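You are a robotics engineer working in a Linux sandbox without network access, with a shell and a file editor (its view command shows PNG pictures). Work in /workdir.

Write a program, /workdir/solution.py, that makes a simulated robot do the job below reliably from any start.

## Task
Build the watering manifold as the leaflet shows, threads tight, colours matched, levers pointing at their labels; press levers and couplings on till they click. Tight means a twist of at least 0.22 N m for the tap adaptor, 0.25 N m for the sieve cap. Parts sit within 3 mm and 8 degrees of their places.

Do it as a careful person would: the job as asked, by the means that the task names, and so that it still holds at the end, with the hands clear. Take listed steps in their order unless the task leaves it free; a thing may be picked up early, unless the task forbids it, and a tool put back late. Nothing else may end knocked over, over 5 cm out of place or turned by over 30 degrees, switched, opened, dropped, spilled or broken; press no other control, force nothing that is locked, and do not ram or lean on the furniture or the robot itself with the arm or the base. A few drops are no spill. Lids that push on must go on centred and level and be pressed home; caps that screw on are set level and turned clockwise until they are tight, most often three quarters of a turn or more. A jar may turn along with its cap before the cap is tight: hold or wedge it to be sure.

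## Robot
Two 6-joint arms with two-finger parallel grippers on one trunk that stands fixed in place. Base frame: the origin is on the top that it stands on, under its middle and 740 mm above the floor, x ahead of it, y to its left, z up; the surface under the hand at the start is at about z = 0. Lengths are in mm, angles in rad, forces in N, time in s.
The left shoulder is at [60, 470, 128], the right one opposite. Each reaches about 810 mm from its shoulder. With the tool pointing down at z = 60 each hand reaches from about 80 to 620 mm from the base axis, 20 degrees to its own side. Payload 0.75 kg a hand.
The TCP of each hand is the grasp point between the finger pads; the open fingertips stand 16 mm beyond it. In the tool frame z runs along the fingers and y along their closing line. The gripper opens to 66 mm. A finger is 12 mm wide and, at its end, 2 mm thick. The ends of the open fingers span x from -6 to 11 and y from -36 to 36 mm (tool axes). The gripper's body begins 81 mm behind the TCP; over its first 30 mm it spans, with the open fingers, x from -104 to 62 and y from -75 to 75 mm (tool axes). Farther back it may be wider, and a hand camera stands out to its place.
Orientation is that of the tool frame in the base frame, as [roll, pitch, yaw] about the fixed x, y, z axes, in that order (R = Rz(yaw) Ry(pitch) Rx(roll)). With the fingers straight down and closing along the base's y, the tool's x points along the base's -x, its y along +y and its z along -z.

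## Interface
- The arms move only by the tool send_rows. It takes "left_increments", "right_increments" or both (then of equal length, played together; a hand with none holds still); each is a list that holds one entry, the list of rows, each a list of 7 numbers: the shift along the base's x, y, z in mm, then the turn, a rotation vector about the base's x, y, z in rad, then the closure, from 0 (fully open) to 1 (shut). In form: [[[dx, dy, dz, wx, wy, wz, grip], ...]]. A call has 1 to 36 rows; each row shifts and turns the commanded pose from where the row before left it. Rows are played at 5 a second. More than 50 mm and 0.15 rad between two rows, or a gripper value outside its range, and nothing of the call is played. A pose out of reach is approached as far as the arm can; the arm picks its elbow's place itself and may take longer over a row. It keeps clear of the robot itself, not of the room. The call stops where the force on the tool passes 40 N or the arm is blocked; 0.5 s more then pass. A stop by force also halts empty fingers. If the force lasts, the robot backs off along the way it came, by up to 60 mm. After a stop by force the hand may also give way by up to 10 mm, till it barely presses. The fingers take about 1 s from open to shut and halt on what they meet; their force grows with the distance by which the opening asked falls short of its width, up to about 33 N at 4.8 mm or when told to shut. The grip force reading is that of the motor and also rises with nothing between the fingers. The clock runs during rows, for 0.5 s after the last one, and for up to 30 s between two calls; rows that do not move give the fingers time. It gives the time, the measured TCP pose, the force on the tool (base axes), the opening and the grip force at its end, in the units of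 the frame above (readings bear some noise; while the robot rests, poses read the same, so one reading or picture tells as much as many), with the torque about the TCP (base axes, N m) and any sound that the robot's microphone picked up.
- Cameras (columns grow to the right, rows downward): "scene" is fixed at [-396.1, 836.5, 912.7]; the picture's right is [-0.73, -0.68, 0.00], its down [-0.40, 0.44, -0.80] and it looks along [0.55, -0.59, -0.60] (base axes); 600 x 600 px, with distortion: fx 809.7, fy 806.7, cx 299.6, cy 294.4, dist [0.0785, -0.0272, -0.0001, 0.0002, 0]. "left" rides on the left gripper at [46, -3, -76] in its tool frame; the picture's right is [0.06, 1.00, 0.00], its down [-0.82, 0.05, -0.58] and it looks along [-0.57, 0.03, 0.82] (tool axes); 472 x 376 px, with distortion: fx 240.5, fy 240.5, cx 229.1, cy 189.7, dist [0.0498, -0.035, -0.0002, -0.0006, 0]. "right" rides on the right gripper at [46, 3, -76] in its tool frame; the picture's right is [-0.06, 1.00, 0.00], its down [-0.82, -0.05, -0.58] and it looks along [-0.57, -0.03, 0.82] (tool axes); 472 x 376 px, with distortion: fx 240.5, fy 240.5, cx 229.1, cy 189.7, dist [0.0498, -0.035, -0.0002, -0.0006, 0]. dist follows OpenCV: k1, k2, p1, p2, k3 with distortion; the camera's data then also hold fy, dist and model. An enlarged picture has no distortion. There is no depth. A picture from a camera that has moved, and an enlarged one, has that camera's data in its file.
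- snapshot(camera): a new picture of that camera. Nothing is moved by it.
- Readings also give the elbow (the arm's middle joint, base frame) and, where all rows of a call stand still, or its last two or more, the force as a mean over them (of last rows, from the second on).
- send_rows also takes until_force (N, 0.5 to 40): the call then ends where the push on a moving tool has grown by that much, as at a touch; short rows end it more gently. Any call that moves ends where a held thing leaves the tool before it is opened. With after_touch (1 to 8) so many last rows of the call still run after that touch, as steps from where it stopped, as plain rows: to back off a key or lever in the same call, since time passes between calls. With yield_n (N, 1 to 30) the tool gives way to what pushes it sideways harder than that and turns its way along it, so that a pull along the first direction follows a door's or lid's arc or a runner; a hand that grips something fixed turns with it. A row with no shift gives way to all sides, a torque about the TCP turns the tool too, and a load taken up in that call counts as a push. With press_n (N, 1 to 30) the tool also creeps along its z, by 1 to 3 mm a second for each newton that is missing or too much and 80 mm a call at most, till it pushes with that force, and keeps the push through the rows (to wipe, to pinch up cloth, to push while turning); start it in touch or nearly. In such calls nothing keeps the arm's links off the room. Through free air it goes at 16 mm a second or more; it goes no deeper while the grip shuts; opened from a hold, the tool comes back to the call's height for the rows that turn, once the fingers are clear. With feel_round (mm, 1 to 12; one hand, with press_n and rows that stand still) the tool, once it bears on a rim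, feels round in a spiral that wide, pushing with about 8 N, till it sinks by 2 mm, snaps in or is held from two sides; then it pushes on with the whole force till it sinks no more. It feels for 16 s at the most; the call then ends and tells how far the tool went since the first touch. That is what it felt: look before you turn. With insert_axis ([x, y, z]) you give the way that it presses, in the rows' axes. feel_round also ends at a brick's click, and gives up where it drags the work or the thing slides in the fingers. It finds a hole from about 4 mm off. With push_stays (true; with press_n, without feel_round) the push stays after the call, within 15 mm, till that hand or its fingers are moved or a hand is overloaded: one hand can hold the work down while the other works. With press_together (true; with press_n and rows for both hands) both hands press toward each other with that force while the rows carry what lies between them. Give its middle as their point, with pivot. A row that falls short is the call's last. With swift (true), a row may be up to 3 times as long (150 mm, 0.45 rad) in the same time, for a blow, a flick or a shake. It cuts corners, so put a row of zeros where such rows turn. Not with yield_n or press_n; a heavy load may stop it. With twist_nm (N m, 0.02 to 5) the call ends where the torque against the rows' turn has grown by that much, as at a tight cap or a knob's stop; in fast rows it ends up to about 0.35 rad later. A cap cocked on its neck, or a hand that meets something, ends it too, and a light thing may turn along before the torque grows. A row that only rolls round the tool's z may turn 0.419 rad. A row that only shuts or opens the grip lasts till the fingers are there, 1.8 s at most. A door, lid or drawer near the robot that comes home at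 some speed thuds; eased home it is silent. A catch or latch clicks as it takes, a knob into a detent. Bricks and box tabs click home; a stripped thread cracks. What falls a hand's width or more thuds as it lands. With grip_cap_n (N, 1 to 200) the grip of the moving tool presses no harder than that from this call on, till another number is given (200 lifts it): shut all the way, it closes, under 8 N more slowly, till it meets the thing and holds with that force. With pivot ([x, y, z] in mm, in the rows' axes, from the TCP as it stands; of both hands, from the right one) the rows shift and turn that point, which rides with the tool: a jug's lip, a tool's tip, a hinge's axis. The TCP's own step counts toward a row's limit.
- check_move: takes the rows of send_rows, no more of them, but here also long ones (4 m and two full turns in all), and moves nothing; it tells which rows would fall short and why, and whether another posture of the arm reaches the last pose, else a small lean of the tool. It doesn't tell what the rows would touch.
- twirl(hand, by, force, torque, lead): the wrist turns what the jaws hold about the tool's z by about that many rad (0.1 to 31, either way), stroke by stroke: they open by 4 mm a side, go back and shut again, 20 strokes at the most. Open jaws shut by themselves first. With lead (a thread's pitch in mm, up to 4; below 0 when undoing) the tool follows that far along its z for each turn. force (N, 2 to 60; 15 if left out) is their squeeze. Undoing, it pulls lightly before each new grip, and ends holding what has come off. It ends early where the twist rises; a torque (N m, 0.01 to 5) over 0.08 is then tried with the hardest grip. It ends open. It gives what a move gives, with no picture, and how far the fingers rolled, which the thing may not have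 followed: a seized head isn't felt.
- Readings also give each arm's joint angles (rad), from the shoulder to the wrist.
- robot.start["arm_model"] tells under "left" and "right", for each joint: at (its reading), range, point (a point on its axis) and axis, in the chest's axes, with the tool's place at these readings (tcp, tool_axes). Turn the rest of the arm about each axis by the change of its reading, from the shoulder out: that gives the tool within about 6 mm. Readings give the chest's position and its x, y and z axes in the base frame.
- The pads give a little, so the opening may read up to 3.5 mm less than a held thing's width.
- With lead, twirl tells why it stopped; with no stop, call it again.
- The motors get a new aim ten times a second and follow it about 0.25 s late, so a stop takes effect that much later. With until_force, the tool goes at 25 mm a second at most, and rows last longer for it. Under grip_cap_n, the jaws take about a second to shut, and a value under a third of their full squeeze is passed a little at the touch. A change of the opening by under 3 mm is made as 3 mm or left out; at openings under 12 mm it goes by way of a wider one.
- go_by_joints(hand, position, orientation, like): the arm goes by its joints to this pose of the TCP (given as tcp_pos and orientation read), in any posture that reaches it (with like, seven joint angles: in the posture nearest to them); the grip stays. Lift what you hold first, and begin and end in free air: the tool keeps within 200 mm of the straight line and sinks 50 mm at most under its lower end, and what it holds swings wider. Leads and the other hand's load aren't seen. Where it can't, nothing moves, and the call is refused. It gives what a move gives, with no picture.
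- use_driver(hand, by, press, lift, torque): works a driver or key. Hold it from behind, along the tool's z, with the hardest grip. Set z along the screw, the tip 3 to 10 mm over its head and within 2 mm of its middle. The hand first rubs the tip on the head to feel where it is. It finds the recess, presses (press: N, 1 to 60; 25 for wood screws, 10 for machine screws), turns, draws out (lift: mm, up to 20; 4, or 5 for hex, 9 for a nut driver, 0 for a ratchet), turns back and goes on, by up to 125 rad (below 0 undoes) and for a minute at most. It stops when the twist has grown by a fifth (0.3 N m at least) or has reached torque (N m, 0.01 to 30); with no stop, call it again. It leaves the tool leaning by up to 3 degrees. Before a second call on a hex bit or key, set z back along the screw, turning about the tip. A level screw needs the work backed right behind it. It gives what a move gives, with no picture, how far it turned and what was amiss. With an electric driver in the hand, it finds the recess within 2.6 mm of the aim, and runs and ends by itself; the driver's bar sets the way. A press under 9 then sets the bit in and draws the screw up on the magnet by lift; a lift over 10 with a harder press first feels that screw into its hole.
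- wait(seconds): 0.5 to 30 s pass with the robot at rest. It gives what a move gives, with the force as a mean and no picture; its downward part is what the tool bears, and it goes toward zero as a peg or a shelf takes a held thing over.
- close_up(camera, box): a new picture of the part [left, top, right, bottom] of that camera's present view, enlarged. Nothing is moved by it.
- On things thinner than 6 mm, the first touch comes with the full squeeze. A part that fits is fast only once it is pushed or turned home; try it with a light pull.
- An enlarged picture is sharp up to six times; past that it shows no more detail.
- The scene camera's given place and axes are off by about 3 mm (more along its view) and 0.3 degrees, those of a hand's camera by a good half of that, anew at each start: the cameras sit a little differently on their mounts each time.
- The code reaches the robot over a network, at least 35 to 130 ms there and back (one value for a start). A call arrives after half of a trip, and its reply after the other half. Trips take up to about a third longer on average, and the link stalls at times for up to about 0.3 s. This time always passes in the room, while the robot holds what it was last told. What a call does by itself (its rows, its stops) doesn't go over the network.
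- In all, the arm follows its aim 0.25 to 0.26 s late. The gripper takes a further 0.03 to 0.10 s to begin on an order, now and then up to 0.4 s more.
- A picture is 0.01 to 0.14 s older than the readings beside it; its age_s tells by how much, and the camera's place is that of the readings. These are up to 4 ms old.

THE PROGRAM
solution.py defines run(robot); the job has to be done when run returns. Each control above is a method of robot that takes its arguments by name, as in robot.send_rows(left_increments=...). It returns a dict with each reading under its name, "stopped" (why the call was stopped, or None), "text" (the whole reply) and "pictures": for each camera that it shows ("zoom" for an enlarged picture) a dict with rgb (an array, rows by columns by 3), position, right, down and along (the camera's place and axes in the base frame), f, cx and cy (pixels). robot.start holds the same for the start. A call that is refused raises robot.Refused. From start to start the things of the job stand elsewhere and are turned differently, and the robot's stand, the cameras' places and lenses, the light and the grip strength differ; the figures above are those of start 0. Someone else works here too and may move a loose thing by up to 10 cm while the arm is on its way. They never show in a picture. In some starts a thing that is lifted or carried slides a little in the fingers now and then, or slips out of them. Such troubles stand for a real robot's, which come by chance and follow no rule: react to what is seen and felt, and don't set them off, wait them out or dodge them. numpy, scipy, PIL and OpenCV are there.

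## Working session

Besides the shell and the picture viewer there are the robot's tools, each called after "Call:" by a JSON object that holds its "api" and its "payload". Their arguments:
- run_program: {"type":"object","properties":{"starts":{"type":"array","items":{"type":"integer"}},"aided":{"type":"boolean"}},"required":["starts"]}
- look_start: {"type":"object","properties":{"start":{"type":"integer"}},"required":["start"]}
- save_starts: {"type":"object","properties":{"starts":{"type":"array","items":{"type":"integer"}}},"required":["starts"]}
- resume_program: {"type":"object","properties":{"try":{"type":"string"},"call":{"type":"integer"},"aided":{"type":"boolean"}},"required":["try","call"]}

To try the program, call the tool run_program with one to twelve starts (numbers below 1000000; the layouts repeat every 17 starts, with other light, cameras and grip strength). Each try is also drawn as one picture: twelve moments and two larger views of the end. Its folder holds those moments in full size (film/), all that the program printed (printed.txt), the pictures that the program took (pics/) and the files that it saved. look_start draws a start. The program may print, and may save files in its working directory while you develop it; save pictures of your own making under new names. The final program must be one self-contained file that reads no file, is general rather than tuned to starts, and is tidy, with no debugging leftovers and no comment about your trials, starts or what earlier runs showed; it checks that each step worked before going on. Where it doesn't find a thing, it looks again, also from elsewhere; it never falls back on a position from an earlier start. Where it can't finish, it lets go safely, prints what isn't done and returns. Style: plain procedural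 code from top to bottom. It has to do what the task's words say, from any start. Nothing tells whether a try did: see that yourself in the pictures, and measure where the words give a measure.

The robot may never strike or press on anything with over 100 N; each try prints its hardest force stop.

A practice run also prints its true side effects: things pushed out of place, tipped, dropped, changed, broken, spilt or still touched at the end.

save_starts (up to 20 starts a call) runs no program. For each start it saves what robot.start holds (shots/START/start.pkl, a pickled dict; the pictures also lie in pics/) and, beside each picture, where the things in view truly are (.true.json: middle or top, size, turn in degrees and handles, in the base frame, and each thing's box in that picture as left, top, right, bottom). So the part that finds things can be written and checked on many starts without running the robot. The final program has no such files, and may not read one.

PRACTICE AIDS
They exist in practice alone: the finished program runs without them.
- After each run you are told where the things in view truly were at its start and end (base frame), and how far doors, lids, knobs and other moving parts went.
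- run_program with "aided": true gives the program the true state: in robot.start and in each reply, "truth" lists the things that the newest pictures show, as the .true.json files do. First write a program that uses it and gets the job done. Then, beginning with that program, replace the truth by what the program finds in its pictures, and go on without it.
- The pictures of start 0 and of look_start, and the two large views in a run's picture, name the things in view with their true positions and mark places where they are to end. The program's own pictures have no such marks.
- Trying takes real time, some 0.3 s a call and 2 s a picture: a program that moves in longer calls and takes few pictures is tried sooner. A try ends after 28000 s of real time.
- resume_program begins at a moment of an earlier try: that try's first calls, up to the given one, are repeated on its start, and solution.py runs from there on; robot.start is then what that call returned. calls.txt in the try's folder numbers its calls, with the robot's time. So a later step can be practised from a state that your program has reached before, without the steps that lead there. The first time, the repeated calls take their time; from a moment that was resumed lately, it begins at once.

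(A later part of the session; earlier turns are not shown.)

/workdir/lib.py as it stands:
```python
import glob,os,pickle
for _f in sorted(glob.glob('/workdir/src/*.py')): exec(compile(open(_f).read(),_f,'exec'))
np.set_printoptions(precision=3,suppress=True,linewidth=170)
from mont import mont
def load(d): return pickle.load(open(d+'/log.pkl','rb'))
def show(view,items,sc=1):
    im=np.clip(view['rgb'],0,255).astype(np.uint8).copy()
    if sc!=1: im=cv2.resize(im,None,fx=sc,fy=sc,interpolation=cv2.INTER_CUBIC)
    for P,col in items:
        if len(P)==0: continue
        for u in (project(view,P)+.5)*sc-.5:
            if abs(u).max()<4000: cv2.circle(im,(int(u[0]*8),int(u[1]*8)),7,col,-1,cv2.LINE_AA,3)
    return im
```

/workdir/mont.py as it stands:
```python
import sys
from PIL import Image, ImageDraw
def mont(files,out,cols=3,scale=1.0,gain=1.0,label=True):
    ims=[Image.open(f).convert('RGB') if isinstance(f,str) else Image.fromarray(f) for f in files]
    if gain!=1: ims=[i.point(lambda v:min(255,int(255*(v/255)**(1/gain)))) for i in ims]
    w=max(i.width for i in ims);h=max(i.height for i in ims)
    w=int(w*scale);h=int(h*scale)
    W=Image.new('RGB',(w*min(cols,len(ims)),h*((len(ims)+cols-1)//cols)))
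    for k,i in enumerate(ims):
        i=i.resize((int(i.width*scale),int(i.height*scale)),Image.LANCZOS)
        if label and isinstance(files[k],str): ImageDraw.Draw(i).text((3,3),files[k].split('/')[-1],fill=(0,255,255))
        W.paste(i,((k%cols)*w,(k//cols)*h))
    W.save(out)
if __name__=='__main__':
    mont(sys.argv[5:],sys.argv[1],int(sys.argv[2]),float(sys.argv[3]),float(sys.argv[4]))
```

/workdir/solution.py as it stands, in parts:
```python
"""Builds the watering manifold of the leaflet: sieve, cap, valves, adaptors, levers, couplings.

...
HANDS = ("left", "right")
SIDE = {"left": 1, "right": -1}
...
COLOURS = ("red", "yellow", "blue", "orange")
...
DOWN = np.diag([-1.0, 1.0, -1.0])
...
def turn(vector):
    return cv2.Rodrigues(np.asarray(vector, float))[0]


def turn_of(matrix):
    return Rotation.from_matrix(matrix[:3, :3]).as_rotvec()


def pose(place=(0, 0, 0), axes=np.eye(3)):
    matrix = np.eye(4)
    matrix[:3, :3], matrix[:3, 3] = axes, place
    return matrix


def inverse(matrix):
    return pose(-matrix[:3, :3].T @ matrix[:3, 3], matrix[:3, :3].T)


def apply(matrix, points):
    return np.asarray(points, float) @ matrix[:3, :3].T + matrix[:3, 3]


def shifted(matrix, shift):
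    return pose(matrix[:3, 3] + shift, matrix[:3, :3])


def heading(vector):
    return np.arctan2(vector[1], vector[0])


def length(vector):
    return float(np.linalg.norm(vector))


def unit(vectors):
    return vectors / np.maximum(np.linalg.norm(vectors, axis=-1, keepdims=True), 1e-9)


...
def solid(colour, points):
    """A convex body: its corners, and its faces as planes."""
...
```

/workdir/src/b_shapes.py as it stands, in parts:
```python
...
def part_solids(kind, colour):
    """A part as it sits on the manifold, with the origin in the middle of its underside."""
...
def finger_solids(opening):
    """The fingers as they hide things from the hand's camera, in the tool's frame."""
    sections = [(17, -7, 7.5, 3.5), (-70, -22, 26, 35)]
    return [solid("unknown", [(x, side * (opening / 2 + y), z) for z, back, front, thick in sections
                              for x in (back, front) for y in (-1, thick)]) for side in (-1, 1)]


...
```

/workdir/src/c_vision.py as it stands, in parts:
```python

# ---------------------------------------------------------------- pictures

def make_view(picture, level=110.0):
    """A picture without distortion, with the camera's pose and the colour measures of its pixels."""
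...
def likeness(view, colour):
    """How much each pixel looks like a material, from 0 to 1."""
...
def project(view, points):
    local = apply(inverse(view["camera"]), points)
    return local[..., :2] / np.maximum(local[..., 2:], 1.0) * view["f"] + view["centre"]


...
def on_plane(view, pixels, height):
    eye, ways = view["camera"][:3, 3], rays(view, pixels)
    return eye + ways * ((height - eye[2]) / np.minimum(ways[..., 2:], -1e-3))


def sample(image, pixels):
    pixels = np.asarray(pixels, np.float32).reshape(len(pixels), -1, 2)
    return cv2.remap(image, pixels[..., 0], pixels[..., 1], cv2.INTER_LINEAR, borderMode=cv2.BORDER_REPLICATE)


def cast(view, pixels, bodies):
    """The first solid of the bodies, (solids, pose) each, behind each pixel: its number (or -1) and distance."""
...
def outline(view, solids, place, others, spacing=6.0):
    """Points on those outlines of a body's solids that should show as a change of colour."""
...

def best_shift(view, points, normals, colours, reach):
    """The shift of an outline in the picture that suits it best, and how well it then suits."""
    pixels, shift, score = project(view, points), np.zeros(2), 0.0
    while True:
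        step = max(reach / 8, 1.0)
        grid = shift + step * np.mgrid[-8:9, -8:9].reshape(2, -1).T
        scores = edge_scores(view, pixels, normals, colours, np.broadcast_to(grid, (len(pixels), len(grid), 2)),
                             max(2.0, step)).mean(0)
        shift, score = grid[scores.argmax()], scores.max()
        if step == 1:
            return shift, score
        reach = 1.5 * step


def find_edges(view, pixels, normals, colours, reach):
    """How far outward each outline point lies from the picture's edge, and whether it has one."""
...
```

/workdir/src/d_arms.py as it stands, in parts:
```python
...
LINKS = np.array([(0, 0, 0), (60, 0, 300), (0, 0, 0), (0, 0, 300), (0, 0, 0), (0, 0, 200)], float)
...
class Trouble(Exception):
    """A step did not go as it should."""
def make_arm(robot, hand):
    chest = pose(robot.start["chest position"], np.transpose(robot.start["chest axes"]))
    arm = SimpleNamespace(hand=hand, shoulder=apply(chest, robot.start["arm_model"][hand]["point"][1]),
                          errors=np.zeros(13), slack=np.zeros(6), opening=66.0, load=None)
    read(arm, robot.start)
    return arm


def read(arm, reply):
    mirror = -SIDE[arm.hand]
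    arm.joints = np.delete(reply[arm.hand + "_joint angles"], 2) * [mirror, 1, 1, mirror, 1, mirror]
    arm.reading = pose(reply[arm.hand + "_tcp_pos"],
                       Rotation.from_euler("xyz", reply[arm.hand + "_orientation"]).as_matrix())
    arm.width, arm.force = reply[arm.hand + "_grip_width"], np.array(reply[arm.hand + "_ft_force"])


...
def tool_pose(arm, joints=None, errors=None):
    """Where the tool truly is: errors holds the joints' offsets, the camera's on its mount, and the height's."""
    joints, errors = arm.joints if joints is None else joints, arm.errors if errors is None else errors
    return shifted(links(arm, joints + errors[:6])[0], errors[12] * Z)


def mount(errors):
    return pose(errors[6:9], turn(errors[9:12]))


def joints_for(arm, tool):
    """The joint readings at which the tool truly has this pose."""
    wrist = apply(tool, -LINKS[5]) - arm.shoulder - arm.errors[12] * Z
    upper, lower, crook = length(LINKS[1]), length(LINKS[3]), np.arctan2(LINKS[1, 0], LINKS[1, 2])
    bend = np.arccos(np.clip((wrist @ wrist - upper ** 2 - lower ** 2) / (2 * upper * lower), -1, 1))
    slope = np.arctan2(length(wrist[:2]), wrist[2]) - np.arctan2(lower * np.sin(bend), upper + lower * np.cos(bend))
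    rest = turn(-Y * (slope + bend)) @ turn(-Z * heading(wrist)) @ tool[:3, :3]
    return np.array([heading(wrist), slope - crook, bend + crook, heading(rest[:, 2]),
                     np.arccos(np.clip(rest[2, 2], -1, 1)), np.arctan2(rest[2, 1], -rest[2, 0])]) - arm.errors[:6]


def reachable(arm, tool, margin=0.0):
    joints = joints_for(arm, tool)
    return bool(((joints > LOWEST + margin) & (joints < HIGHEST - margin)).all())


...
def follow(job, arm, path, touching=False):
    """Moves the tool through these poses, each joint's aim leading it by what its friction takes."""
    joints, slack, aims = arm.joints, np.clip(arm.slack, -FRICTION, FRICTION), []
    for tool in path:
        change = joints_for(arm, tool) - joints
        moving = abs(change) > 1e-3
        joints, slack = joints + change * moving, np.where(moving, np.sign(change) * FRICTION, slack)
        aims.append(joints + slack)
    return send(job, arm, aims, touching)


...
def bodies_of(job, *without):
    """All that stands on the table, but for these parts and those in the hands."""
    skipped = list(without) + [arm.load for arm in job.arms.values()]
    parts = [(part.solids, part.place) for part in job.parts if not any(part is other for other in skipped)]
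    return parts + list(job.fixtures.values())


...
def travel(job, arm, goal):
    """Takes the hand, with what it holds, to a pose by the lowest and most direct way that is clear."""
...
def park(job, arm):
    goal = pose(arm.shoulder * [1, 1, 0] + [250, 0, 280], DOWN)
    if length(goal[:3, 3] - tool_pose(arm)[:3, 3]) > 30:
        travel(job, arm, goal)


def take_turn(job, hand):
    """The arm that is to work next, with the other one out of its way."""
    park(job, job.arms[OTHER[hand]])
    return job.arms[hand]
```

```bash
cd /workdir && python3 - <<'E'
import re
s=open('src/d_arms.py').read()
s=s.replace('''    mirror = -SIDE[arm.hand]
    arm.joints = np.delete(reply[arm.hand + "_joint angles"], 2) * [mirror, 1, 1, mirror, 1, mirror]
    arm.reading = pose(reply[arm.hand + "_tcp_pos"],
                       Rotation.from_euler("xyz", reply[arm.hand + "_orientation"]).as_matrix())
''','''    arm.reading = pose(reply[arm.hand + "_tcp_pos"],
                       Rotation.from_euler("xyz", reply[arm.hand + "_orientation"]).as_matrix())
    arm.joints = angles(arm, arm.reading)
''')
s=s.replace('''def joints_for(arm, tool):
    """The joint readings at which the tool truly has this pose."""
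    wrist = apply(tool, -LINKS[5]) - arm.shoulder - arm.errors[12] * Z
''','''def angles(arm, tool):
    """The joint angles for a pose of the tool, with the elbow up."""
    wrist = apply(tool, -LINKS[5]) - arm.shoulder
''')
s=s.replace('''np.arctan2(rest[2, 1], -rest[2, 0])]) - arm.errors[:6]
''','''np.arctan2(rest[2, 1], -rest[2, 0])])


def joints_for(arm, tool):
    """The joint readings at which the tool truly has this pose."""
    return angles(arm, shifted(tool, -arm.errors[12] * Z)) - arm.errors[:6]
''')
s=s.replace("moving = abs(change) > 1e-3","moving = abs(change) > 6e-4")
open('src/d_arms.py','w').write(s)
E
cat > src/e_find.py <<'E'


# ---------------------------------------------------------------- finding the board and calibrating the arms

# Views of the board for the calibration: turn about the vertical, lean about x and y, distance.
CALIBRATION_VIEWS = [(0, 0, 0, 300), (0, 0, 0, 215), (0.7, 0, 0, 220), (1.4, 0, 0, 230), (1.1, 0.3, 0.1, 240),
                     (0.2, -0.3, -0.3, 230), (-0.6, 0.25, -0.2, 230), (-1.4, 0, 0, 225), (-1.0, -0.25, 0.15, 290),
                     (-0.1, 0.1, 0.25, 230)]


def picture(job, camera, box=None):
    """A view from a camera, placed by the calibration. Its "hand" holds what that camera's hand hides."""
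    height, width = job.robot.start["pictures"][camera]["rgb"].shape[:2]
    box = [0, 0, width, height] if box is None else box
    view = make_view(job.robot.close_up(camera=camera, box=box)["pictures"]["zoom"], job.levels.get(camera, 110.0))
    view["name"], view["hand"], job.levels[camera] = camera, [], view["level"]
    if camera in job.arms:
        arm = job.arms[camera]
        view["eye"] = tool_pose(arm) @ mount(arm.errors)
        view["camera"] = view["eye"] @ inverse(arm.reading) @ view["camera"]
        view["hand"] = [(finger_solids(arm.width), tool_pose(arm))]
    return view


def zoom(job, camera, middle, radius):
    """An enlarged view of what lies within a radius of a point, or None where that is out of the camera's sight."""
    data = job.robot.start["pictures"][camera]
    lens = pose(data["position"], np.transpose([data["right"], data["down"], data["along"]]))
    if camera in job.arms:
        arm = job.arms[camera]
        lens = tool_pose(arm) @ mount(arm.errors) @ inverse(arm.first_reading) @ lens
    local, size = apply(inverse(lens), middle), np.array(data["rgb"].shape[1::-1])
    spot = local[:2] / max(local[2], 1) * data["f"] + [data["cx"], data["cy"]]
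    if local[2] < 20 or (spot < 0).any() or (spot > size).any():
        return None
    half = size / 2 * np.clip(2 * data["f"] * radius * length(local) / local[2] ** 2 / size[1], 1 / 6, 1)
    spot = np.clip(spot, half, size - half)
    return picture(job, camera, [int(round(value)) for value in (*(spot - half), *(spot + half))])


def cover(view, bodies, margin=0):
    """The pixels of a view that these bodies cover."""
    mask = np.zeros(view["size"][::-1], np.uint8)
    for solids, place in bodies:
        for part in solids:
            corners = apply(place, part["points"])
            corners = corners[apply(inverse(view["camera"]), corners)[:, 2] > 5]
            if len(corners) > 2:
                cv2.fillConvexPoly(mask, cv2.convexHull(np.clip(project(view, corners), -2e4, 2e4).astype(np.int32)), 1)
    return cv2.dilate(mask, np.ones((2 * margin + 1,) * 2, np.uint8)) > 0


def locate(views, marks, xs, ys, yaws, known=()):
    """The pose on the table at which a thing's marks lie best on their colours, and how well they do."""
    grid = np.stack(np.meshgrid(xs, ys, [0.0]), -1).reshape(-1, 1, 3)
    scores, seen = np.zeros((2, len(yaws), len(grid)))
    for view in views:
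        hidden = cover(view, view["hand"] + list(known))
        for colour, spots in marks.items():
            image = cv2.GaussianBlur(np.where(hidden, 0, likeness(view, colour) - 0.3).astype(np.float32), (0, 0), 2.5)
            image[[0, -1]], image[:, [0, -1]] = 0, 0
            for number, yaw in enumerate(yaws):
                scores[number] += sample(image, project(view, grid + np.array(spots) @ turn(Z * yaw).T)).sum(1)
    number, cell = np.unravel_index(scores.argmax(), scores.shape)
    return pose(grid[cell, 0], turn(Z * yaws[number])), scores.max() / sum(len(spots) for spots in marks.values())


def calibrate(job):
    """Finds the board's pose and the arms' errors that best explain all sightings of the board."""
    board = job.fixtures["board"][1]
    arm_spread = [0.02, 0.01, 0.01, 0.04, 0.03, 0.06, 2, 2, 2, 0.004, 0.004, 0.004, 3]
    spread = np.array([100, 100, 0.5] + 2 * arm_spread)

    def misses(values):
        place, result = pose((*values[:2], 0), turn(Z * values[2])), [(values - first * (spread > 0.4) * (np.arange(29) < 3)) / spread]
        for hand, joints, seen, weight in job.sightings:
            errors = values[3:].reshape(2, -1)[HANDS.index(hand)]
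            miss = inverse(tool_pose(job.arms[hand], joints, errors) @ mount(errors)) @ place @ inverse(seen)
            result.append(weight @ np.append(miss[:3, 3], turn_of(miss)))
        return np.concatenate(result)

    first = np.concatenate([board[:2, 3], [heading(board[:3, 0])]] + [job.arms[hand].errors for hand in HANDS])
    values = least_squares(misses, first, x_scale=spread, loss="soft_l1", f_scale=3, max_nfev=6).x
    job.fixtures["board"] = (BOARD, pose((*values[:2], 0), turn(Z * values[2])))
    for hand, errors in zip(HANDS, values[3:].reshape(2, -1)):
        job.arms[hand].errors = errors


def sight_board(job, arm, view):
    """Fits the board in a hand's view and takes that into the calibration."""
    place, share = job.fixtures["board"][1], 0
    for reach in (45, 10, 6):
        place, share, information = fit(view, BOARD, place, view["hand"], [15] * 3 + [0.08] * 3, view["eye"], reach)
    if share < 0.55:
        return False
    doubt = np.linalg.inv(information + 1e-3 * np.eye(6)) + np.diag([0.2] * 3 + [0.001] * 3) ** 2
    job.sightings.append((arm.hand, arm.joints, inverse(view["eye"]) @ place, np.linalg.cholesky(np.linalg.inv(doubt)).T))
    calibrate(job)
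    return True


def find_board(job, arm):
    """Looks over the table till the board is in sight, then calibrates this arm on it from several sides."""
    side = SIDE[arm.hand]
    for x, y in ((230, 70), (230, 250), (120, 0), (330, 120), (300, 400)):
        travel(job, arm, pose((x, side * y, 280), DOWN))
        view, known = picture(job, arm.hand), job.fixtures.get("board")
        if not known:
            place, score = locate([view], BOARD_MARKS, np.arange(150, 560, 6), np.arange(-400, 400, 6), np.arange(-0.4, 0.41, 0.05))
            job.fixtures["board"] = (BOARD, place)
        if sight_board(job, arm, view):
            break
        if not known:
            del job.fixtures["board"]
    else:
        raise Trouble("the board is not to be seen")
    count = 0
    for yaw, lean_x, lean_y, distance in CALIBRATION_VIEWS:
        board = job.fixtures["board"][1]
        axes = turn([lean_x, lean_y, 0]) @ turn(Z * yaw) @ DOWN
        goal = pose(apply(board, (-40, 40 + 60 * side, 30)) - axes @ (distance * unit(np.array([-0.3, 0, 1])) + [46, 0, -76]), axes)
        goal[0, 3] = min(goal[0, 3], board[0, 3] - 20)
        for _ in range(8):
            if not reachable(arm, goal, 0.1):
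                goal[1, 3] += 20 * side
        if reachable(arm, goal):
            travel(job, arm, goal)
            count += sight_board(job, arm, picture(job, arm.hand))
    if count < 5:
        raise Trouble(f"the {arm.hand} arm could not be calibrated")


def find_bystanders(job, views):
    """The leaflet's stand and the flower pot are tall enough to be in the gripper's way."""
    board = job.fixtures["board"]
    x, y = board[1][:2, 3]
    place, score = locate(views, LEAFLET_MARKS, np.arange(x + 50, x + 330, 8), np.arange(y - 300, y + 300, 10),
                          np.arange(-0.3, 0.31, 0.04), [board])
    if score > 0.2:
        job.fixtures["leaflet"] = (LEAFLET, place)
    place, score = locate(views, POT_MARKS, np.arange(100, 640, 8), np.arange(-850, 850, 8), [0.0], [board])
    if score > 0.3:
        job.fixtures["pot"] = (POT, place)


# ---------------------------------------------------------------- finding the parts

# How many there are of each part, and the height of its middle as it sits on the manifold.
COUNTS = {("sieve", "plain"): 1, ("cap", "plain"): 1, ("valve", "plain"): 4, ("adaptor", "plain"): 4,
          **{(kind, colour): 1 for kind in ("lever", "coupling") for colour in COLOURS}}
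SHAPES = {key: part_solids(*key) for key in COUNTS}


def corners_of(solids):
    return np.vstack([part["points"] for part in solids])


def middle_of(solids, place):
    corners = corners_of(solids)
    return apply(place, (corners.min(0) + corners.max(0)) / 2)


def resting(solids, axes, spot):
    """The pose of a part with these axes that rests on the table with its middle over a spot."""
    place = pose((0, 0, -(corners_of(solids) @ axes.T)[:, 2].min()), axes)
    return shifted(place, (np.append(spot[:2], 0) - middle_of(solids, place)) * [1, 1, 0])


def postures(kind, fallen):
    """The ways in which a part may be turned as it rests on the table."""
    yaws = [turn(Z * angle) for angle in np.arange(16) * np.pi / 8]
    if kind == "lever":
        return [yaw @ turn(X * roll) for yaw in yaws for roll in ((0, np.pi / 2, -np.pi / 2, np.pi) if fallen else (0,))]
    lying = [yaw @ turn(Y * np.pi / 2) for yaw in yaws] if fallen or kind == "coupling" else []
    return [np.eye(3)] + lying[:8 if kind == "sieve" else 16] + [turn(Y * np.pi)] * (fallen and kind != "sieve")


def agreement(view, solids, place, others):
    """How well the colours inside a body's outline suit it, and how much of it is in plain view."""
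    flat = project(view, apply(place, corners_of(solids)))
    pixels = flat.min(0) + np.mgrid[0.02:1:0.04, 0.02:1:0.04].reshape(2, -1).T * np.ptp(flat, axis=0)
    whole = cast(view, pixels, [(solids, place)])[0]
    pixels = pixels[(whole >= 0) & ((pixels > 0) & (pixels < view["size"] - 1)).all(1)]
    first = cast(view, pixels, [(solids, place)] + others)[0]
    values = np.concatenate([sample(likeness(view, part["colour"]), pixels[first == number])[:, 0]
                             for number, part in enumerate(solids) if (first == number).any()] + [[0]])
    return values.mean(), len(values) / max((whole >= 0).sum(), 1)


def near_to(bodies, point, distance=130):
    return [(solids, place) for solids, place in bodies if len(solids) > 3 or len(solids) == 1 or length(place[:3, 3] - point) < distance]


def match(view, solids, start, others, spread, reach):
    """Fits a part from an expected pose. Returns its pose and a score from 0 to 1."""
    about = pose(middle_of(solids, start))
    place, share, _ = fit(view, solids, start, others, spread, about, reach)
    if reach > 6 and share > 0.2:
        place, share, _ = fit(view, solids, place, others, spread, pose(middle_of(solids, place)))
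    suits, visible = agreement(view, solids, place, others)
    return place, share * min(suits / 0.8, 1) * min(visible / 0.6, 1)


def identify(job, view, spot, keys, fallen):
    """The part that best explains what a view shows at a spot: its key, pose and score."""
    others = view["hand"] + near_to(bodies_of(job), spot)
    reach = 14 * view["f"] / length(spot - view["camera"][:3, 3])
    trials = []
    for key in keys:
        for axes in postures(key[0], fallen):
            start = resting(SHAPES[key], axes, spot)
            start = shifted(start, (on_plane(view, project(view, spot), middle_of(SHAPES[key], start)[2]) - spot) * [1, 1, 0])
            points, normals, colours, _ = outline(view, SHAPES[key], start, others, 10.0)
            if len(points) > 10:
                trials.append((best_shift(view, points, normals, colours, reach, reach / 20)[1], key, start))
    results = [(key, *match(view, SHAPES[key], start, others, [15, 15, 2.5, 0.01, 0.01, 0.3], reach))
               for _, key, start in sorted(trials, key=lambda trial: -trial[0])[:5]]
    return max(results, key=lambda result: result[2], default=(None, None, 0))


def scan(job, camera, fallen=False, around=None):
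    """Adds the parts that a camera sees and that are not yet known, all of them or those around a point."""
    view, tried = picture(job, camera), []
    eye = view["camera"][:3, 3]
    for colour in ("plain",) + COLOURS:
        keys = [key for key in COUNTS if key[1] == colour]
        found = True
        while found:
            found = False
            mask = (likeness(view, colour) > 0.5) & ~cover(view, view["hand"] + bodies_of(job), 2)
            mask = cv2.morphologyEx(mask.astype(np.uint8), cv2.MORPH_OPEN, np.ones((3, 3), np.uint8))
            _, _, stats, centres = cv2.connectedComponentsWithStats(mask)
            for area, centre in zip(stats[1:, cv2.CC_STAT_AREA], centres[1:]):
                spot = on_plane(view, centre, 15)
                way = spot - eye
                size = area * (way @ view["camera"][:3, 2]) ** 3 / length(way) / view["f"] ** 2
                if not (130 < size < 6000 and -60 < spot[0] < 720 and abs(spot[1]) < 760 and way[2] < -0.5 * length(way)):
                    continue
                if any(length(spot - other) < 5 for other in tried) or around is not None and length(spot - around) > 150:
                    continue
                tried.append(spot)
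                close = zoom(job, camera, spot, 45)
                key, place, score = identify(job, close, spot, keys, fallen) if close else (None, None, 0)
                if score > 0.55:
                    note_part(job, key, place)
                    found = True
    return view


def note_part(job, key, place):
    """Keeps a sighting of a part; of one that is there only once, it replaces the earlier one."""
    middle = middle_of(SHAPES[key], place)
    for part in job.parts:
        if part.key == key and not part.fitted and (COUNTS[key] == 1 or length(middle_of(part.solids, part.place) - middle) < 18):
            part.place = place
            return
    job.parts.append(SimpleNamespace(key=key, kind=key[0], solids=SHAPES[key], place=place, fitted=False, in_hand=None))


def missing(job):
    return [key for key, count in COUNTS.items() if sum(part.key == key for part in job.parts) < count]


# Where a hand looks from to survey its side of the table: x, y outward, and its turn outward.
SURVEY_VIEWS = [(200, 60, 0), (310, 170, 0.1), (290, 150, 1.57), (300, 380, 1.57), (400, 400, 0), (240, 200, -2.9), (330, 560, 1.57)]


def survey(job, arm, fallen=False):
    side, views = SIDE[arm.hand], []
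    for x, y, yaw in SURVEY_VIEWS:
        goal = pose((x, side * y, 270), turn(Z * side * yaw) @ DOWN)
        if reachable(arm, goal):
            travel(job, arm, goal)
            views.append(scan(job, arm.hand, fallen))
    return views
E
python3 - <<'E'
s=open('/workdir/src/c_vision.py').read()
s=s.replace('def best_shift(view, points, normals, colours, reach):','def best_shift(view, points, normals, colours, reach, finest=1.0):')
s=s.replace('''        step = max(reach / 8, 1.0)
''','''        step = max(reach / 8, finest)
''').replace("        if step == 1:\n","        if step == finest:\n")
open('/workdir/src/c_vision.py','w').write(s)
s=open('/workdir/src/d_arms.py').read()
s=s.replace('''    read(arm, robot.start)
    return arm''','''    read(arm, robot.start)
    arm.first_reading = arm.reading
    return arm''')
open('/workdir/src/d_arms.py','w').write(s)
E
cat > devlog.py <<'E'


# ---------------------------------------------------------------- DEV ONLY
import pickle as _pk, time as _tm, traceback as _tb
np.set_printoptions(precision=2, suppress=True, linewidth=200)
class _Log:
    def __init__(s, robot):
        s.r = robot; s.start = robot.start; s.Refused = robot.Refused; s.log = []; s.n = 0; s.time = 0; s.truth = robot.start.get('truth')
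        s.log.append(('start', {}, s.strip(robot.start), None))
    def strip(s, r):
        o = {k: v for k, v in r.items() if k != 'pictures'}
        o['pictures'] = {c: {k: v for k, v in p.items() if k != 'rgb'} for c, p in r.get('pictures', {}).items()}
        return o
    def __getattr__(s, name):
        def f(**kw):
            r = getattr(s.r, name)(**kw); s.n += 1; s.time = r.get('time', s.time); s.truth = r.get('truth', s.truth); s.last = r
            s.log.append((name, kw, s.strip(r), {}))
            return r
        return f
_D = SimpleNamespace(L=None, fits=[], notes=[], job=None)
def say(*a):
    print('[%d %.0fs]' % (_D.L.n, _D.L.time), *a)
def _slim(bodies):
    out = []
    for s, p in bodies:
        k = [k for k, v in list(SHAPES.items()) + [('board', BOARD)] if v is s]
        out.append((k[0] if k else [(x['colour'], x['points']) for x in s], p))
    return out
_picture = picture
def picture(job, camera, box=None):
    v = _picture(job, camera, box); v['n'] = _D.L.n; _D.job = job
    _D.L.log[-1][3].update(camera=v['camera'], level=v['level'], name=camera, hand=_slim(v['hand']), eye=v.get('eye'), bodies=_slim(bodies_of(job)))
    return v
_fit = fit
def fit(view, solids, start, others, spread, about=None, reach=6.0):
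    r = _fit(view, solids, start, others, spread, about, reach)
    _D.fits.append(dict(n=view['n'], key=_slim([(solids, 0)])[0][0], start=start, others=_slim(others), spread=spread, about=about, reach=reach, place=r[0], share=r[1]))
    return r
_identify = identify
def identify(job, view, spot, keys, fallen, *a):
    t = _tm.process_time(); r = _identify(job, view, spot, keys, fallen, *a)
    _D.notes.append(('identify', view['n'], spot, r, _tm.process_time() - t)); return r
_run = globals().get('main') or run
def run(robot):
    _D.L = L = _Log(robot)
    try:
        _run(L)
    except Exception:
        _tb.print_exc(limit=-6, file=__import__('sys').stdout)
    finally:
        j = _D.job
        _pk.dump(L.log, open('log.pkl', 'wb'))
        _pk.dump(dict(fits=_D.fits, notes=_D.notes, job=j and dict(arms={h: {k: v for k, v in vars(a).items() if k != 'load'} for h, a in j.arms.items()}, fixtures={k: v[1] for k, v in j.fixtures.items()},
                 parts=[(p.key, p.place, p.fitted) for p in j.parts], sightings=j.sightings)), open('dev.pkl', 'wb'))
        say('end; cpu %.0f' % _tm.process_time())
E
cat >> lib.py <<'E'
def devload(d): return pickle.load(open(d+'/dev.pkl','rb'))
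def fat(bodies): return [((BOARD if k=='board' else SHAPES[k]) if not isinstance(k,list) else [solid(*x) for x in k],p) for k,p in bodies]
def getview(d,log,n):
    p=dict(log[n][2]['pictures']['zoom']);t=log[n][3];p['rgb']=cv2.imread(f'{d}/pics/{n:03d}_zoom.png')[:,:,::-1].copy()
    v=make_view(p,t['level']);v.update(camera=t['camera'],hand=fat(t['hand']),eye=t['eye'],name=t['name'],n=n,bodies=fat(t['bodies']));return v
def drawfit(v,solids,place,others,im=None,text=''):
    P,N,C,O=outline(v,solids,place,others)
    ok=np.zeros(len(P),bool)
    if len(P): off,ok=find_edges(v,project(v,P),N,C,2.);ok&=abs(off)<1.5
    im=show(v if im is None else {**v,'rgb':im},[(P[ok],(0,255,0)),(P[~ok],(255,0,255))])
    if text: cv2.putText(im,text,(3,14),0,.5,(0,255,255),1)
    return im
def drawcover(v,im,bodies,col=(0,255,255)):
    cs,_=cv2.findContours(cover(v,bodies).astype(np.uint8),cv2.RETR_LIST,cv2.CHAIN_APPROX_NONE);cv2.drawContours(im,cs,-1,col,1);return im
E
cat > m1.py <<'E'
def main(robot):
    job = SimpleNamespace(robot=robot, arms={h: make_arm(robot, h) for h in HANDS}, parts=[], sightings=[], levels={}, fixtures={})
    job.fixtures["post"] = (POST, pose())
    for h in HANDS: job.fixtures[h] = (ARM_FOOT, pose(job.arms[h].shoulder * [1, 1, 0]))
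    for h in HANDS:
        find_board(job, take_turn(job, h)); say(h, job.arms[h].errors * ([1000] * 6 + [1] * 3 + [1000] * 3 + [1]), len(job.sightings), job.fixtures['board'][1][:2, 3])
    park(job, job.arms['right'])
    views = [picture(job, 'scene')]
    find_bystanders(job, views); say({k: (v[1][:2, 3], round(heading(v[1][:3, 0]), 2)) for k, v in job.fixtures.items() if k in ('leaflet', 'pot')})
    for h in HANDS:
        views += survey(job, take_turn(job, h)); say(h, missing(job))
    find_bystanders(job, views); say({k: (v[1][:2, 3], round(heading(v[1][:3, 0]), 2)) for k, v in job.fixtures.items() if k in ('leaflet', 'pot')})
    say(len(job.parts))
E
cat > mk.sh <<'E'
#!/bin/bash
cd /workdir; cat src/*.py "$@" devlog.py > solution.py; python3 -c "import solution" && python3 -m pyflakes solution.py 2>/dev/null | grep -v redefinition
E
chmod +x mk.sh; ./mk.sh m1.py
```

```text
(no output)
```

Call:
{"api": "run_program", "payload": {"starts": [6,4]}}

```text
start 6: the program ran to its end; ended at 149 s after 122 calls; force stops 0; side effects: none; picture: runs/009_start6/film.png
truly, at the start (base frame, mm): check valve middle [315.0, 323.0, 12.0], turned 70.0 degrees; check valve middle [308.0, 525.0, 12.0], turned 119.0 degrees; check valve middle [312.0, 375.0, 12.0], turned 99.0 degrees; check valve middle [403.0, 396.0, 12.0], turned -84.0 degrees; mesh sieve middle [165.0, 263.0, 23.0], turned 172.0 degrees; tap adaptor middle [269.0, 450.0, 22.0], turned 106.0 degrees; red tap lever middle [115.0, -82.0, 8.0], turned 123.0 degrees; tap adaptor middle [415.0, 525.0, 22.0], turned -13.0 degrees; yellow hose coupling middle [363.0, -157.0, 15.0], turned -47.0 degrees; yellow tap lever middle [212.0, -79.0, 8.0], turned -18.0 degrees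; tap adaptor middle [450.0, 287.0, 22.0], turned -93.0 degrees; blue hose coupling middle [453.0, -274.0, 15.0], turned -102.0 degrees; blue tap lever middle [342.0, -259.0, 8.0], turned -179.0 degrees; tap adaptor middle [198.0, 443.0, 22.0], turned 65.0 degrees; orange hose coupling middle [431.0, -139.0, 15.0], turned -83.0 degrees; orange tap lever middle [204.0, -276.0, 8.0], turned 102.0 degrees
truly, at the end (base frame, mm): check valve middle [315.0, 323.0, 12.0], turned 70.0 degrees; check valve middle [308.0, 525.0, 12.0], turned 119.0 degrees; check valve middle [312.0, 375.0, 12.0], turned 99.0 degrees; check valve middle [403.0, 396.0, 12.0], turned -84.0 degrees; mesh sieve middle [165.0, 263.0, 23.0], turned 172.0 degrees; tap adaptor middle [269.0, 450.0, 22.0], turned 106.0 degrees; red hose coupling middle [156.0, -339.0, 15.0], turned -166.0 degrees; red tap lever middle [115.0, -82.0, 8.0], turned 123.0 degrees; tap adaptor middle [415.0, 525.0, 22.0], turned -13.0 degrees; yellow hose coupling middle [363.0, -157.0, 15.0], turned -47.0 degrees; yellow tap lever middle [212.0, -79.0, 8.0], turned -18.0 degrees; tap adaptor middle [450.0, 287.0, 22.0], turned -93.0 degrees; blue hose coupling middle [453.0, -274.0, 15.0], turned -102.0 degrees; blue tap lever middle [342.0, -259.0, 8.0], turned -179.0 degrees; tap adaptor middle [198.0, 443.0, 22.0], turned 65.0 degrees; orange hose coupling middle [431.0, -139.0, 15.0], turned -83.0 degrees
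[23 32s] left [ 0.    4.47 -9.39 -7.41 63.1  46.8   3.77 -0.23 -2.34  0.32 -2.68  0.2  -3.59] 11 [348.52  57.08]
[44 66s] right [ 38.52   2.73  -9.21 -57.17 -18.91 107.02   0.62   0.15  -1.4   -5.32  -3.05   0.41  -5.22] 21 [353.6   60.69]
[46 70s] {'leaflet': (array([555.6 , 110.69]), np.float64(0.3)), 'pot': (array([396., 718.]), np.float64(0.0))}
[83 107s] left [('sieve', 'plain'), ('lever', 'red'), ('lever', 'orange'), ('coupling', 'red'), ('coupling', 'yellow'), ('coupling', 'blue')]
[122 148s] right [('sieve', 'plain'), ('coupling', 'blue')]
[122 148s] {'leaflet': (array([491.6 , 110.69]), np.float64(-0.06)), 'pot': (array([388., 726.]), np.float64(0.0))}
[122 148s] 16
[122 148s] end; cpu 22

start 4: the program ran to its end; ended at 141 s after 133 calls; force stops 0; side effects: none; picture: runs/009_start4/film.png
truly, at the start (base frame, mm): check valve middle [261.0, 228.0, 12.0], turned -57.0 degrees; check valve middle [141.0, 261.0, 12.0], turned -3.0 degrees; check valve middle [263.0, 325.0, 12.0], turned 95.0 degrees; check valve middle [443.0, 398.0, 12.0], turned 73.0 degrees; mesh sieve middle [377.0, 147.0, 23.0], turned -155.0 degrees; tap adaptor middle [178.0, 369.0, 22.0], turned -166.0 degrees; red hose coupling middle [384.0, -397.0, 15.0], turned -173.0 degrees; red tap lever middle [284.0, -451.0, 8.0], turned 54.0 degrees; tap adaptor middle [339.0, 278.0, 22.0], turned -43.0 degrees; yellow hose coupling middle [85.0, -252.0, 15.0], turned 8.0 degrees; yellow tap lever middle [248.0, -375.0, 8.0], turned 10.0 degrees; tap adaptor middle [130.0, 195.0, 22.0], turned 139.0 degrees; blue hose coupling middle [322.0, -330.0, 15.0], turned -67.0 degrees; blue tap lever middle [315.0, -552.0, 8.0], turned 116.0 degrees; tap adaptor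 middle [478.0, 159.0, 22.0], turned 140.0 degrees; orange hose coupling middle [160.0, -115.0, 15.0], turned -82.0 degrees
truly, at the end (base frame, mm): check valve middle [261.0, 228.0, 12.0], turned -57.0 degrees; check valve middle [141.0, 261.0, 12.0], turned -3.0 degrees; check valve middle [263.0, 325.0, 12.0], turned 95.0 degrees; check valve middle [443.0, 398.0, 12.0], turned 73.0 degrees; mesh sieve middle [377.0, 147.0, 23.0], turned -155.0 degrees; tap adaptor middle [178.0, 369.0, 22.0], turned -166.0 degrees; red hose coupling middle [384.0, -397.0, 15.0], turned -173.0 degrees; red tap lever middle [284.0, -451.0, 8.0], turned 54.0 degrees; tap adaptor middle [339.0, 278.0, 22.0], turned -43.0 degrees; yellow hose coupling middle [85.0, -252.0, 15.0], turned 8.0 degrees; yellow tap lever middle [248.0, -375.0, 8.0], turned 10.0 degrees; tap adaptor middle [130.0, 195.0, 22.0], turned 139.0 degrees; blue hose coupling middle [322.0, -330.0, 15.0], turned -67.0 degrees; blue tap lever middle [315.0, -552.0, 8.0], turned 116.0 degrees; tap adaptor middle [478.0, 159.0, 22.0], turned 140.0 degrees; orange hose coupling middle [160.0, -115.0, 15.0], turned -82.0 degrees
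[23 28s] left [  0.     2.49  -6.81 -21.55   4.77 -21.23  -0.58   1.09  -0.73  -2.27  -1.17  -0.09  -1.48] 11 [ 304.58 -145.58]
[46 62s] right [  9.32   4.19  -4.76 -28.73 -10.9  -68.74   0.32   0.4    1.54  -4.83  -0.34  -0.29  -4.65] 22 [ 311.2  -142.69]
[48 66s] {'leaflet': (array([377.2 , -42.69]), np.float64(-0.3)), 'pot': (array([356., 542.]), np.float64(0.0))}
[99 101s] left [('cap', 'plain'), ('valve', 'plain'), ('lever', 'red'), ('lever', 'yellow'), ('lever', 'blue'), ('lever', 'orange'), ('coupling', 'red'), ('coupling', 'yellow'), ('coupling', 'blue'), ('coupling', 'orange')]
[133 141s] right [('cap', 'plain'), ('valve', 'plain'), ('coupling', 'yellow')]
[133 141s] {'leaflet': (array([ 393.2 , -102.69]), np.float64(-0.06)), 'pot': (array([348., 526.]), np.float64(0.0))}
[133 141s] 15
[133 141s] end; cpu 25
```

```bash
cd /workdir && export OMP_NUM_THREADS=1 OPENBLAS_NUM_THREADS=1 && cat >> lib.py <<'E'
import json,re
def truths(s):
    out=[]
    for f in glob.glob(f'/workdir/shots/{s%17}/pics/*.true.json'):
        for t in json.load(open(f))['things']:
            if not any(length(np.array(t['centre'])-o['centre'])<5 for o in out): out.append(t)
    return out
def cmp_parts(d):
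    s=int(d.split('start')[1]);D=devload(d);T=truths(s)
    for key,pl,f in D['job']['parts']:
        m=middle_of(SHAPES[key],pl);t=min(T,key=lambda t:length(m-t['centre']))
        print(key,m.round(1),t['name'],(m-t['centre']).round(1), 'yaw',round(np.degrees(heading(pl[:3,2] if key[0]=='coupling' else pl[:3,0]))),t['yaw'])
def sheet(d,pick,out='v/m1.png',cols=6,scale=.53):
    log=load(d);D=devload(d);ims=[]
    for k,n,spot,(key,pl,sc),t in [x for x in D['notes'] if x[0]=='identify']:
        if not pick(n,spot,key,sc): continue
        v=getview(d,log,n);tx=f'{n} {key and key[0]} {sc:.2f} {spot[:2].round()} {t:.1f}s'
        im=drawfit(v,SHAPES[key],pl,v['hand']+v['bodies'],text=tx) if key else drawfit(v,[],np.eye(4),[],text=tx)
        ims.append(drawcover(v,im,v['hand']))
    mont(ims,out,cols,scale,1.2)
E
cat > t.py <<'E'
from lib import *
cmp_parts('runs/009_start6');cmp_parts('runs/009_start4')
sheet('runs/009_start6',lambda n,s,k,sc:n<84)
E
python3 t.py
```

```text
('valve', 'plain') [302.1 376.8  10.4] check valve [-9.9  1.8 -1.6] yaw 10 99.0
('valve', 'plain') [306.3 324.4  10.5] check valve [-8.7  1.4 -1.5] yaw -10 70.0
('lever', 'yellow') [209.4 -76.5   4. ] yellow tap lever [-2.6  2.5 -4. ] yaw 71 -18.0
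('lever', 'blue') [ 340.3 -253.2    5.7] blue tap lever [-1.7  5.8 -2.3] yaw -89 -179.0
('adaptor', 'plain') [259.2 450.8  20.6] tap adaptor [-9.8  0.8 -1.4] yaw 11 106.0
('valve', 'plain') [393.5 398.8  10.5] check valve [-9.5  2.8 -1.5] yaw -2 -84.0
('adaptor', 'plain') [402.9 526.8  21.1] tap adaptor [-12.1   1.8  -0.9] yaw -4 -13.0
('adaptor', 'plain') [442.3 291.   20. ] tap adaptor [-7.7  4.  -2. ] yaw 0 -93.0
('coupling', 'orange') [ 429.6 -135.5   12.3] orange hose coupling [-1.4  3.5 -2.7] yaw -83 -83.0
('adaptor', 'plain') [188.3 443.3  20. ] tap adaptor [-9.7  0.3 -2. ] yaw 3 65.0
('valve', 'plain') [299.5 526.3  10.5] check valve [-8.5  1.3 -1.5] yaw -28 119.0
('cap', 'plain') [535.3 555.2  11.6] tap adaptor [120.3  30.2 -10.4] yaw -1 -13.0
('lever', 'red') [115.  -81.9   6.5] red tap lever [-0.   0.1 -1.5] yaw -145 123.0
('coupling', 'yellow') [ 357.4 -150.7   15.6] yellow hose coupling [-5.6  6.3  0.6] yaw -46 -47.0
('lever', 'orange') [ 205.1 -274.3    5.4] orange tap lever [ 1.1  1.7 -2.6] yaw -168 102.0
('coupling', 'red') [ 159.5 -335.7   16. ] orange tap lever [-44.5 -59.7   8. ] yaw -167 102.0
('adaptor', 'plain') [131.4 193.4  21.5] tap adaptor [ 1.4 -1.6 -0.5] yaw -3 139.0
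('valve', 'plain') [262.1 226.6  10.6] check valve [ 1.1 -1.4 -1.4] yaw -2 -57.0
('valve', 'plain') [263.6 324.9   8.9] check valve [ 0.6 -0.1 -3.1] yaw 6 95.0
('sieve', 'plain') [380.6 147.7  17.4] mesh sieve [ 3.6  0.7 -5.6] yaw -2 -155.0
('adaptor', 'plain') [478.  159.6  20.9] tap adaptor [ 0.   0.6 -1.1] yaw 5 140.0
('adaptor', 'plain') [340.7 277.6  19.6] tap adaptor [ 1.7 -0.4 -2.4] yaw 3 -43.0
('adaptor', 'plain') [179.1 366.8  20.7] tap adaptor [ 1.1 -2.2 -1.3] yaw 13 -166.0
('valve', 'plain') [443.  398.1   9.9] check valve [-0.   0.1 -2.1] yaw 1 73.0
('lever', 'yellow') [ 252.6 -373.6    6.6] yellow tap lever [ 4.6  1.4 -1.4] yaw 99 10.0
('coupling', 'blue') [ 326.5 -327.3   15.5] blue hose coupling [4.5 2.7 0.5] yaw -66 -67.0
('lever', 'red') [ 288.9 -448.4    8.2] red tap lever [4.9 2.6 0.2] yaw 144 54.0
('coupling', 'red') [ 389.2 -396.3   13.9] red hose coupling [ 5.2  0.7 -1.1] yaw -173 -173.0
('lever', 'blue') [ 320.5 -552.1    7.8] blue tap lever [ 5.5 -0.1 -0.2] yaw -153 116.0
('coupling', 'orange') [ 164.4 -114.6   13.6] orange hose coupling [ 4.4  0.4 -1.4] yaw -82 -82.0
('lever', 'orange') [ 468.  -407.7    6. ] red hose coupling [ 84.  -10.7  -9. ] yaw -23 -173.0[ WARN:0@0.322] global loadsave.cpp:275 findDecoder imread_('runs/009_start6/pics/050_zoom.png'): can't open/read file: check file path/integrity
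Traceback (most recent call last):
  File "/workdir/t.py", line 3, in <module>
    sheet('runs/009_start6',lambda n,s,k,sc:n<84)
    ~~~~~^^^^^^^^^^^^^^^^^^^^^^^^^^^^^^^^^^^^^^^^
  File "/workdir/lib.py", line 44, in sheet
    v=getview(d,log,n);tx=f'{n} {key and key[0]} {sc:.2f} {spot[:2].round()} {t:.1f}s'
  File "/workdir/lib.py", line 17, in getview
    p=dict(log[n][2]['pictures']['zoom']);t=log[n][3];p['rgb']=cv2.imread(f'{d}/pics/{n:03d}_zoom.png')[:,:,::-1].copy()
                                                               ~~~~~~~~~~~~~~~~~~~~~~~~~~~~~~~~~~~~~~~~^^^^^^^^^^
TypeError: 'NoneType' object is not subscriptable
```

View /workdir/v/m1.png

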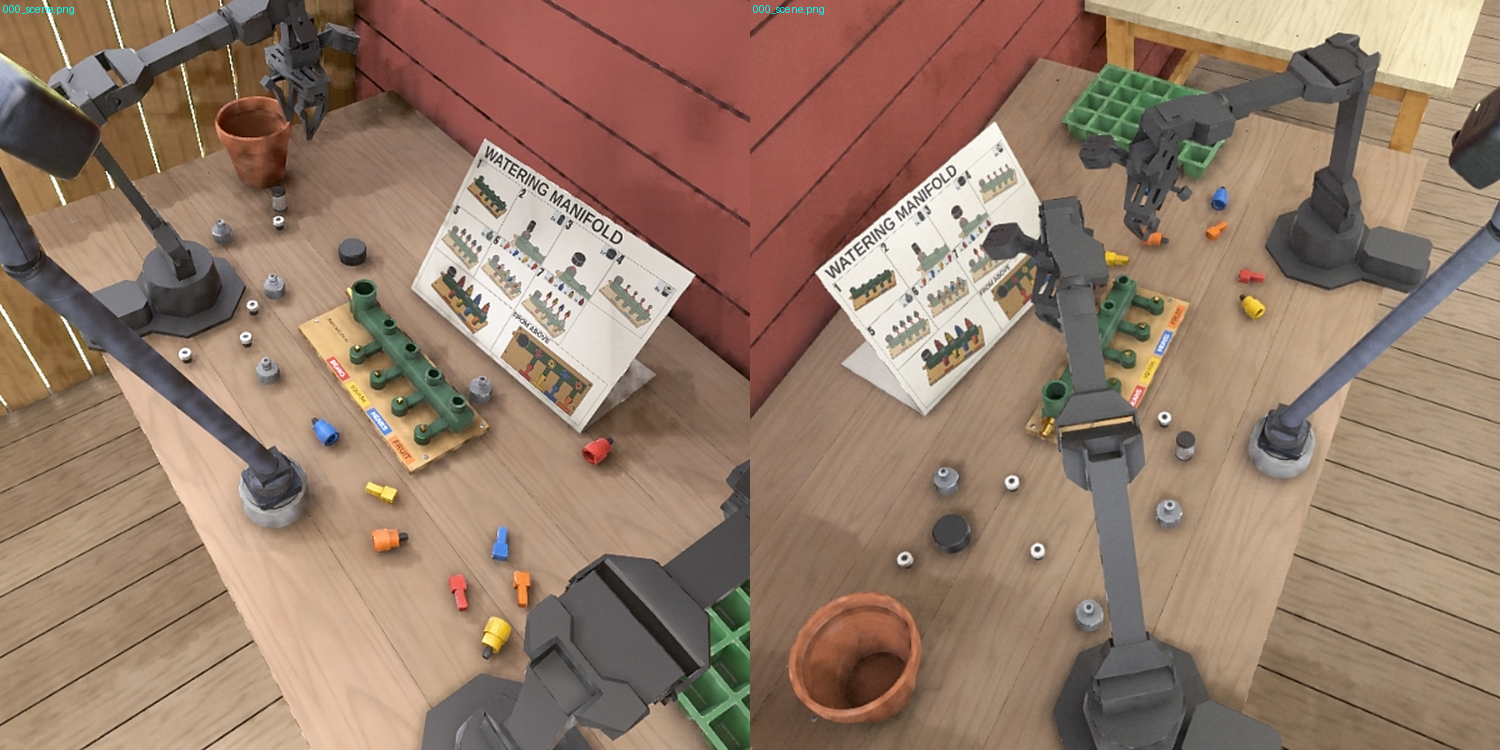

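```bash
cd /workdir && ls runs/009_start6/pics/*.png | xargs -n1 basename | tr '\n' ' '; sed -n 44,56p runs/009_start6/calls.txt | cut -c1-150
```

```text
000_left.png 000_right.png 000_scene.png 004_zoom.png 006_zoom.png 008_zoom.png 011_zoom.png 013_zoom.png 015_zoom.png 018_zoom.png 020_zoom.png 023_zoom.png 025_zoom.png 028_zoom.png 032_zoom.png 034_zoom.png 036_zoom.png 039_zoom.png 041_zoom.png 044_zoom.png 046_zoom.png 049_zoom.png 051_zoom.png 054_zoom.png 056_zoom.png 059_zoom.png 060_zoom.png 061_zoom.png 062_zoom.png 063_zoom.png 064_zoom.png 065_zoom.png 066_zoom.png 067_zoom.png 069_zoom.png 070_zoom.png 071_zoom.png 072_zoom.png 074_zoom.png 075_zoom.png 076_zoom.png 078_zoom.png 079_zoom.png 080_zoom.png 081_zoom.png 084_zoom.png 085_zoom.png 088_zoom.png 089_zoom.png 092_zoom.png 093_zoom.png 097_zoom.png 098_zoom.png 099_zoom.png 103_zoom.png 104_zoom.png 105_zoom.png 106_zoom.png 107_zoom.png 108_zoom.png 110_zoom.png 111_zoom.png 112_zoom.png 113_zoom.png 114_zoom.png 117_zoom.png 118_zoom.png 119_zoom.png 120_zoom.png 122_zoom.png 123_zoom.png 124_zoom.png 127_zoom.png 128_zoom.png 129_zoom.png 130_zoom.png 131_zoom.png 132_zoom.png 135_zoom.png 136_zoom.png 140_zoom.png 141_zoom.png 142_zoom.png 143_zoom.png 44 66.3 s close_up
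45 70.5 s send_rows
46 70.6 s close_up
47 74.5 s send_rows
48 74.6 s close_up
49 74.7 s close_up
50 75.0 s close_up
51 75.2 s close_up
52 75.4 s close_up
53 75.7 s close_up
54 75.9 s close_up
55 76.3 s close_up
56 76.6 s close_up
```

```bash
cd /workdir && export OMP_NUM_THREADS=1 OPENBLAS_NUM_THREADS=1 && python3 - <<'E'
s=open('lib.py').read()
s=s.replace("p['rgb']=cv2.imread(f'{d}/pics/{n:03d}_zoom.png')[:,:,::-1].copy()","p['rgb']=cv2.imread(picfile(d,log,n))[:,:,::-1].copy()")
s+='''
def picfile(d,log,n):
    if os.path.exists(f'{d}/p{n:04d}.jpg'): return f'{d}/p{n:04d}.jpg'
    F=sorted(glob.glob(d+'/pics/*_zoom.png'),key=lambda f:int(os.path.basename(f).split('_')[0]));K=[i for i,e in enumerate(log) if e[0]=='close_up']
    return F[len(F)-len(K)+K.index(n)]
'''
open('lib.py','w').write(s)
E
cat > t.py <<'E'
from lib import *
sheet('runs/009_start6',lambda n,s,k,sc:True)
E
python3 t.py
```

```text
(no output)
```

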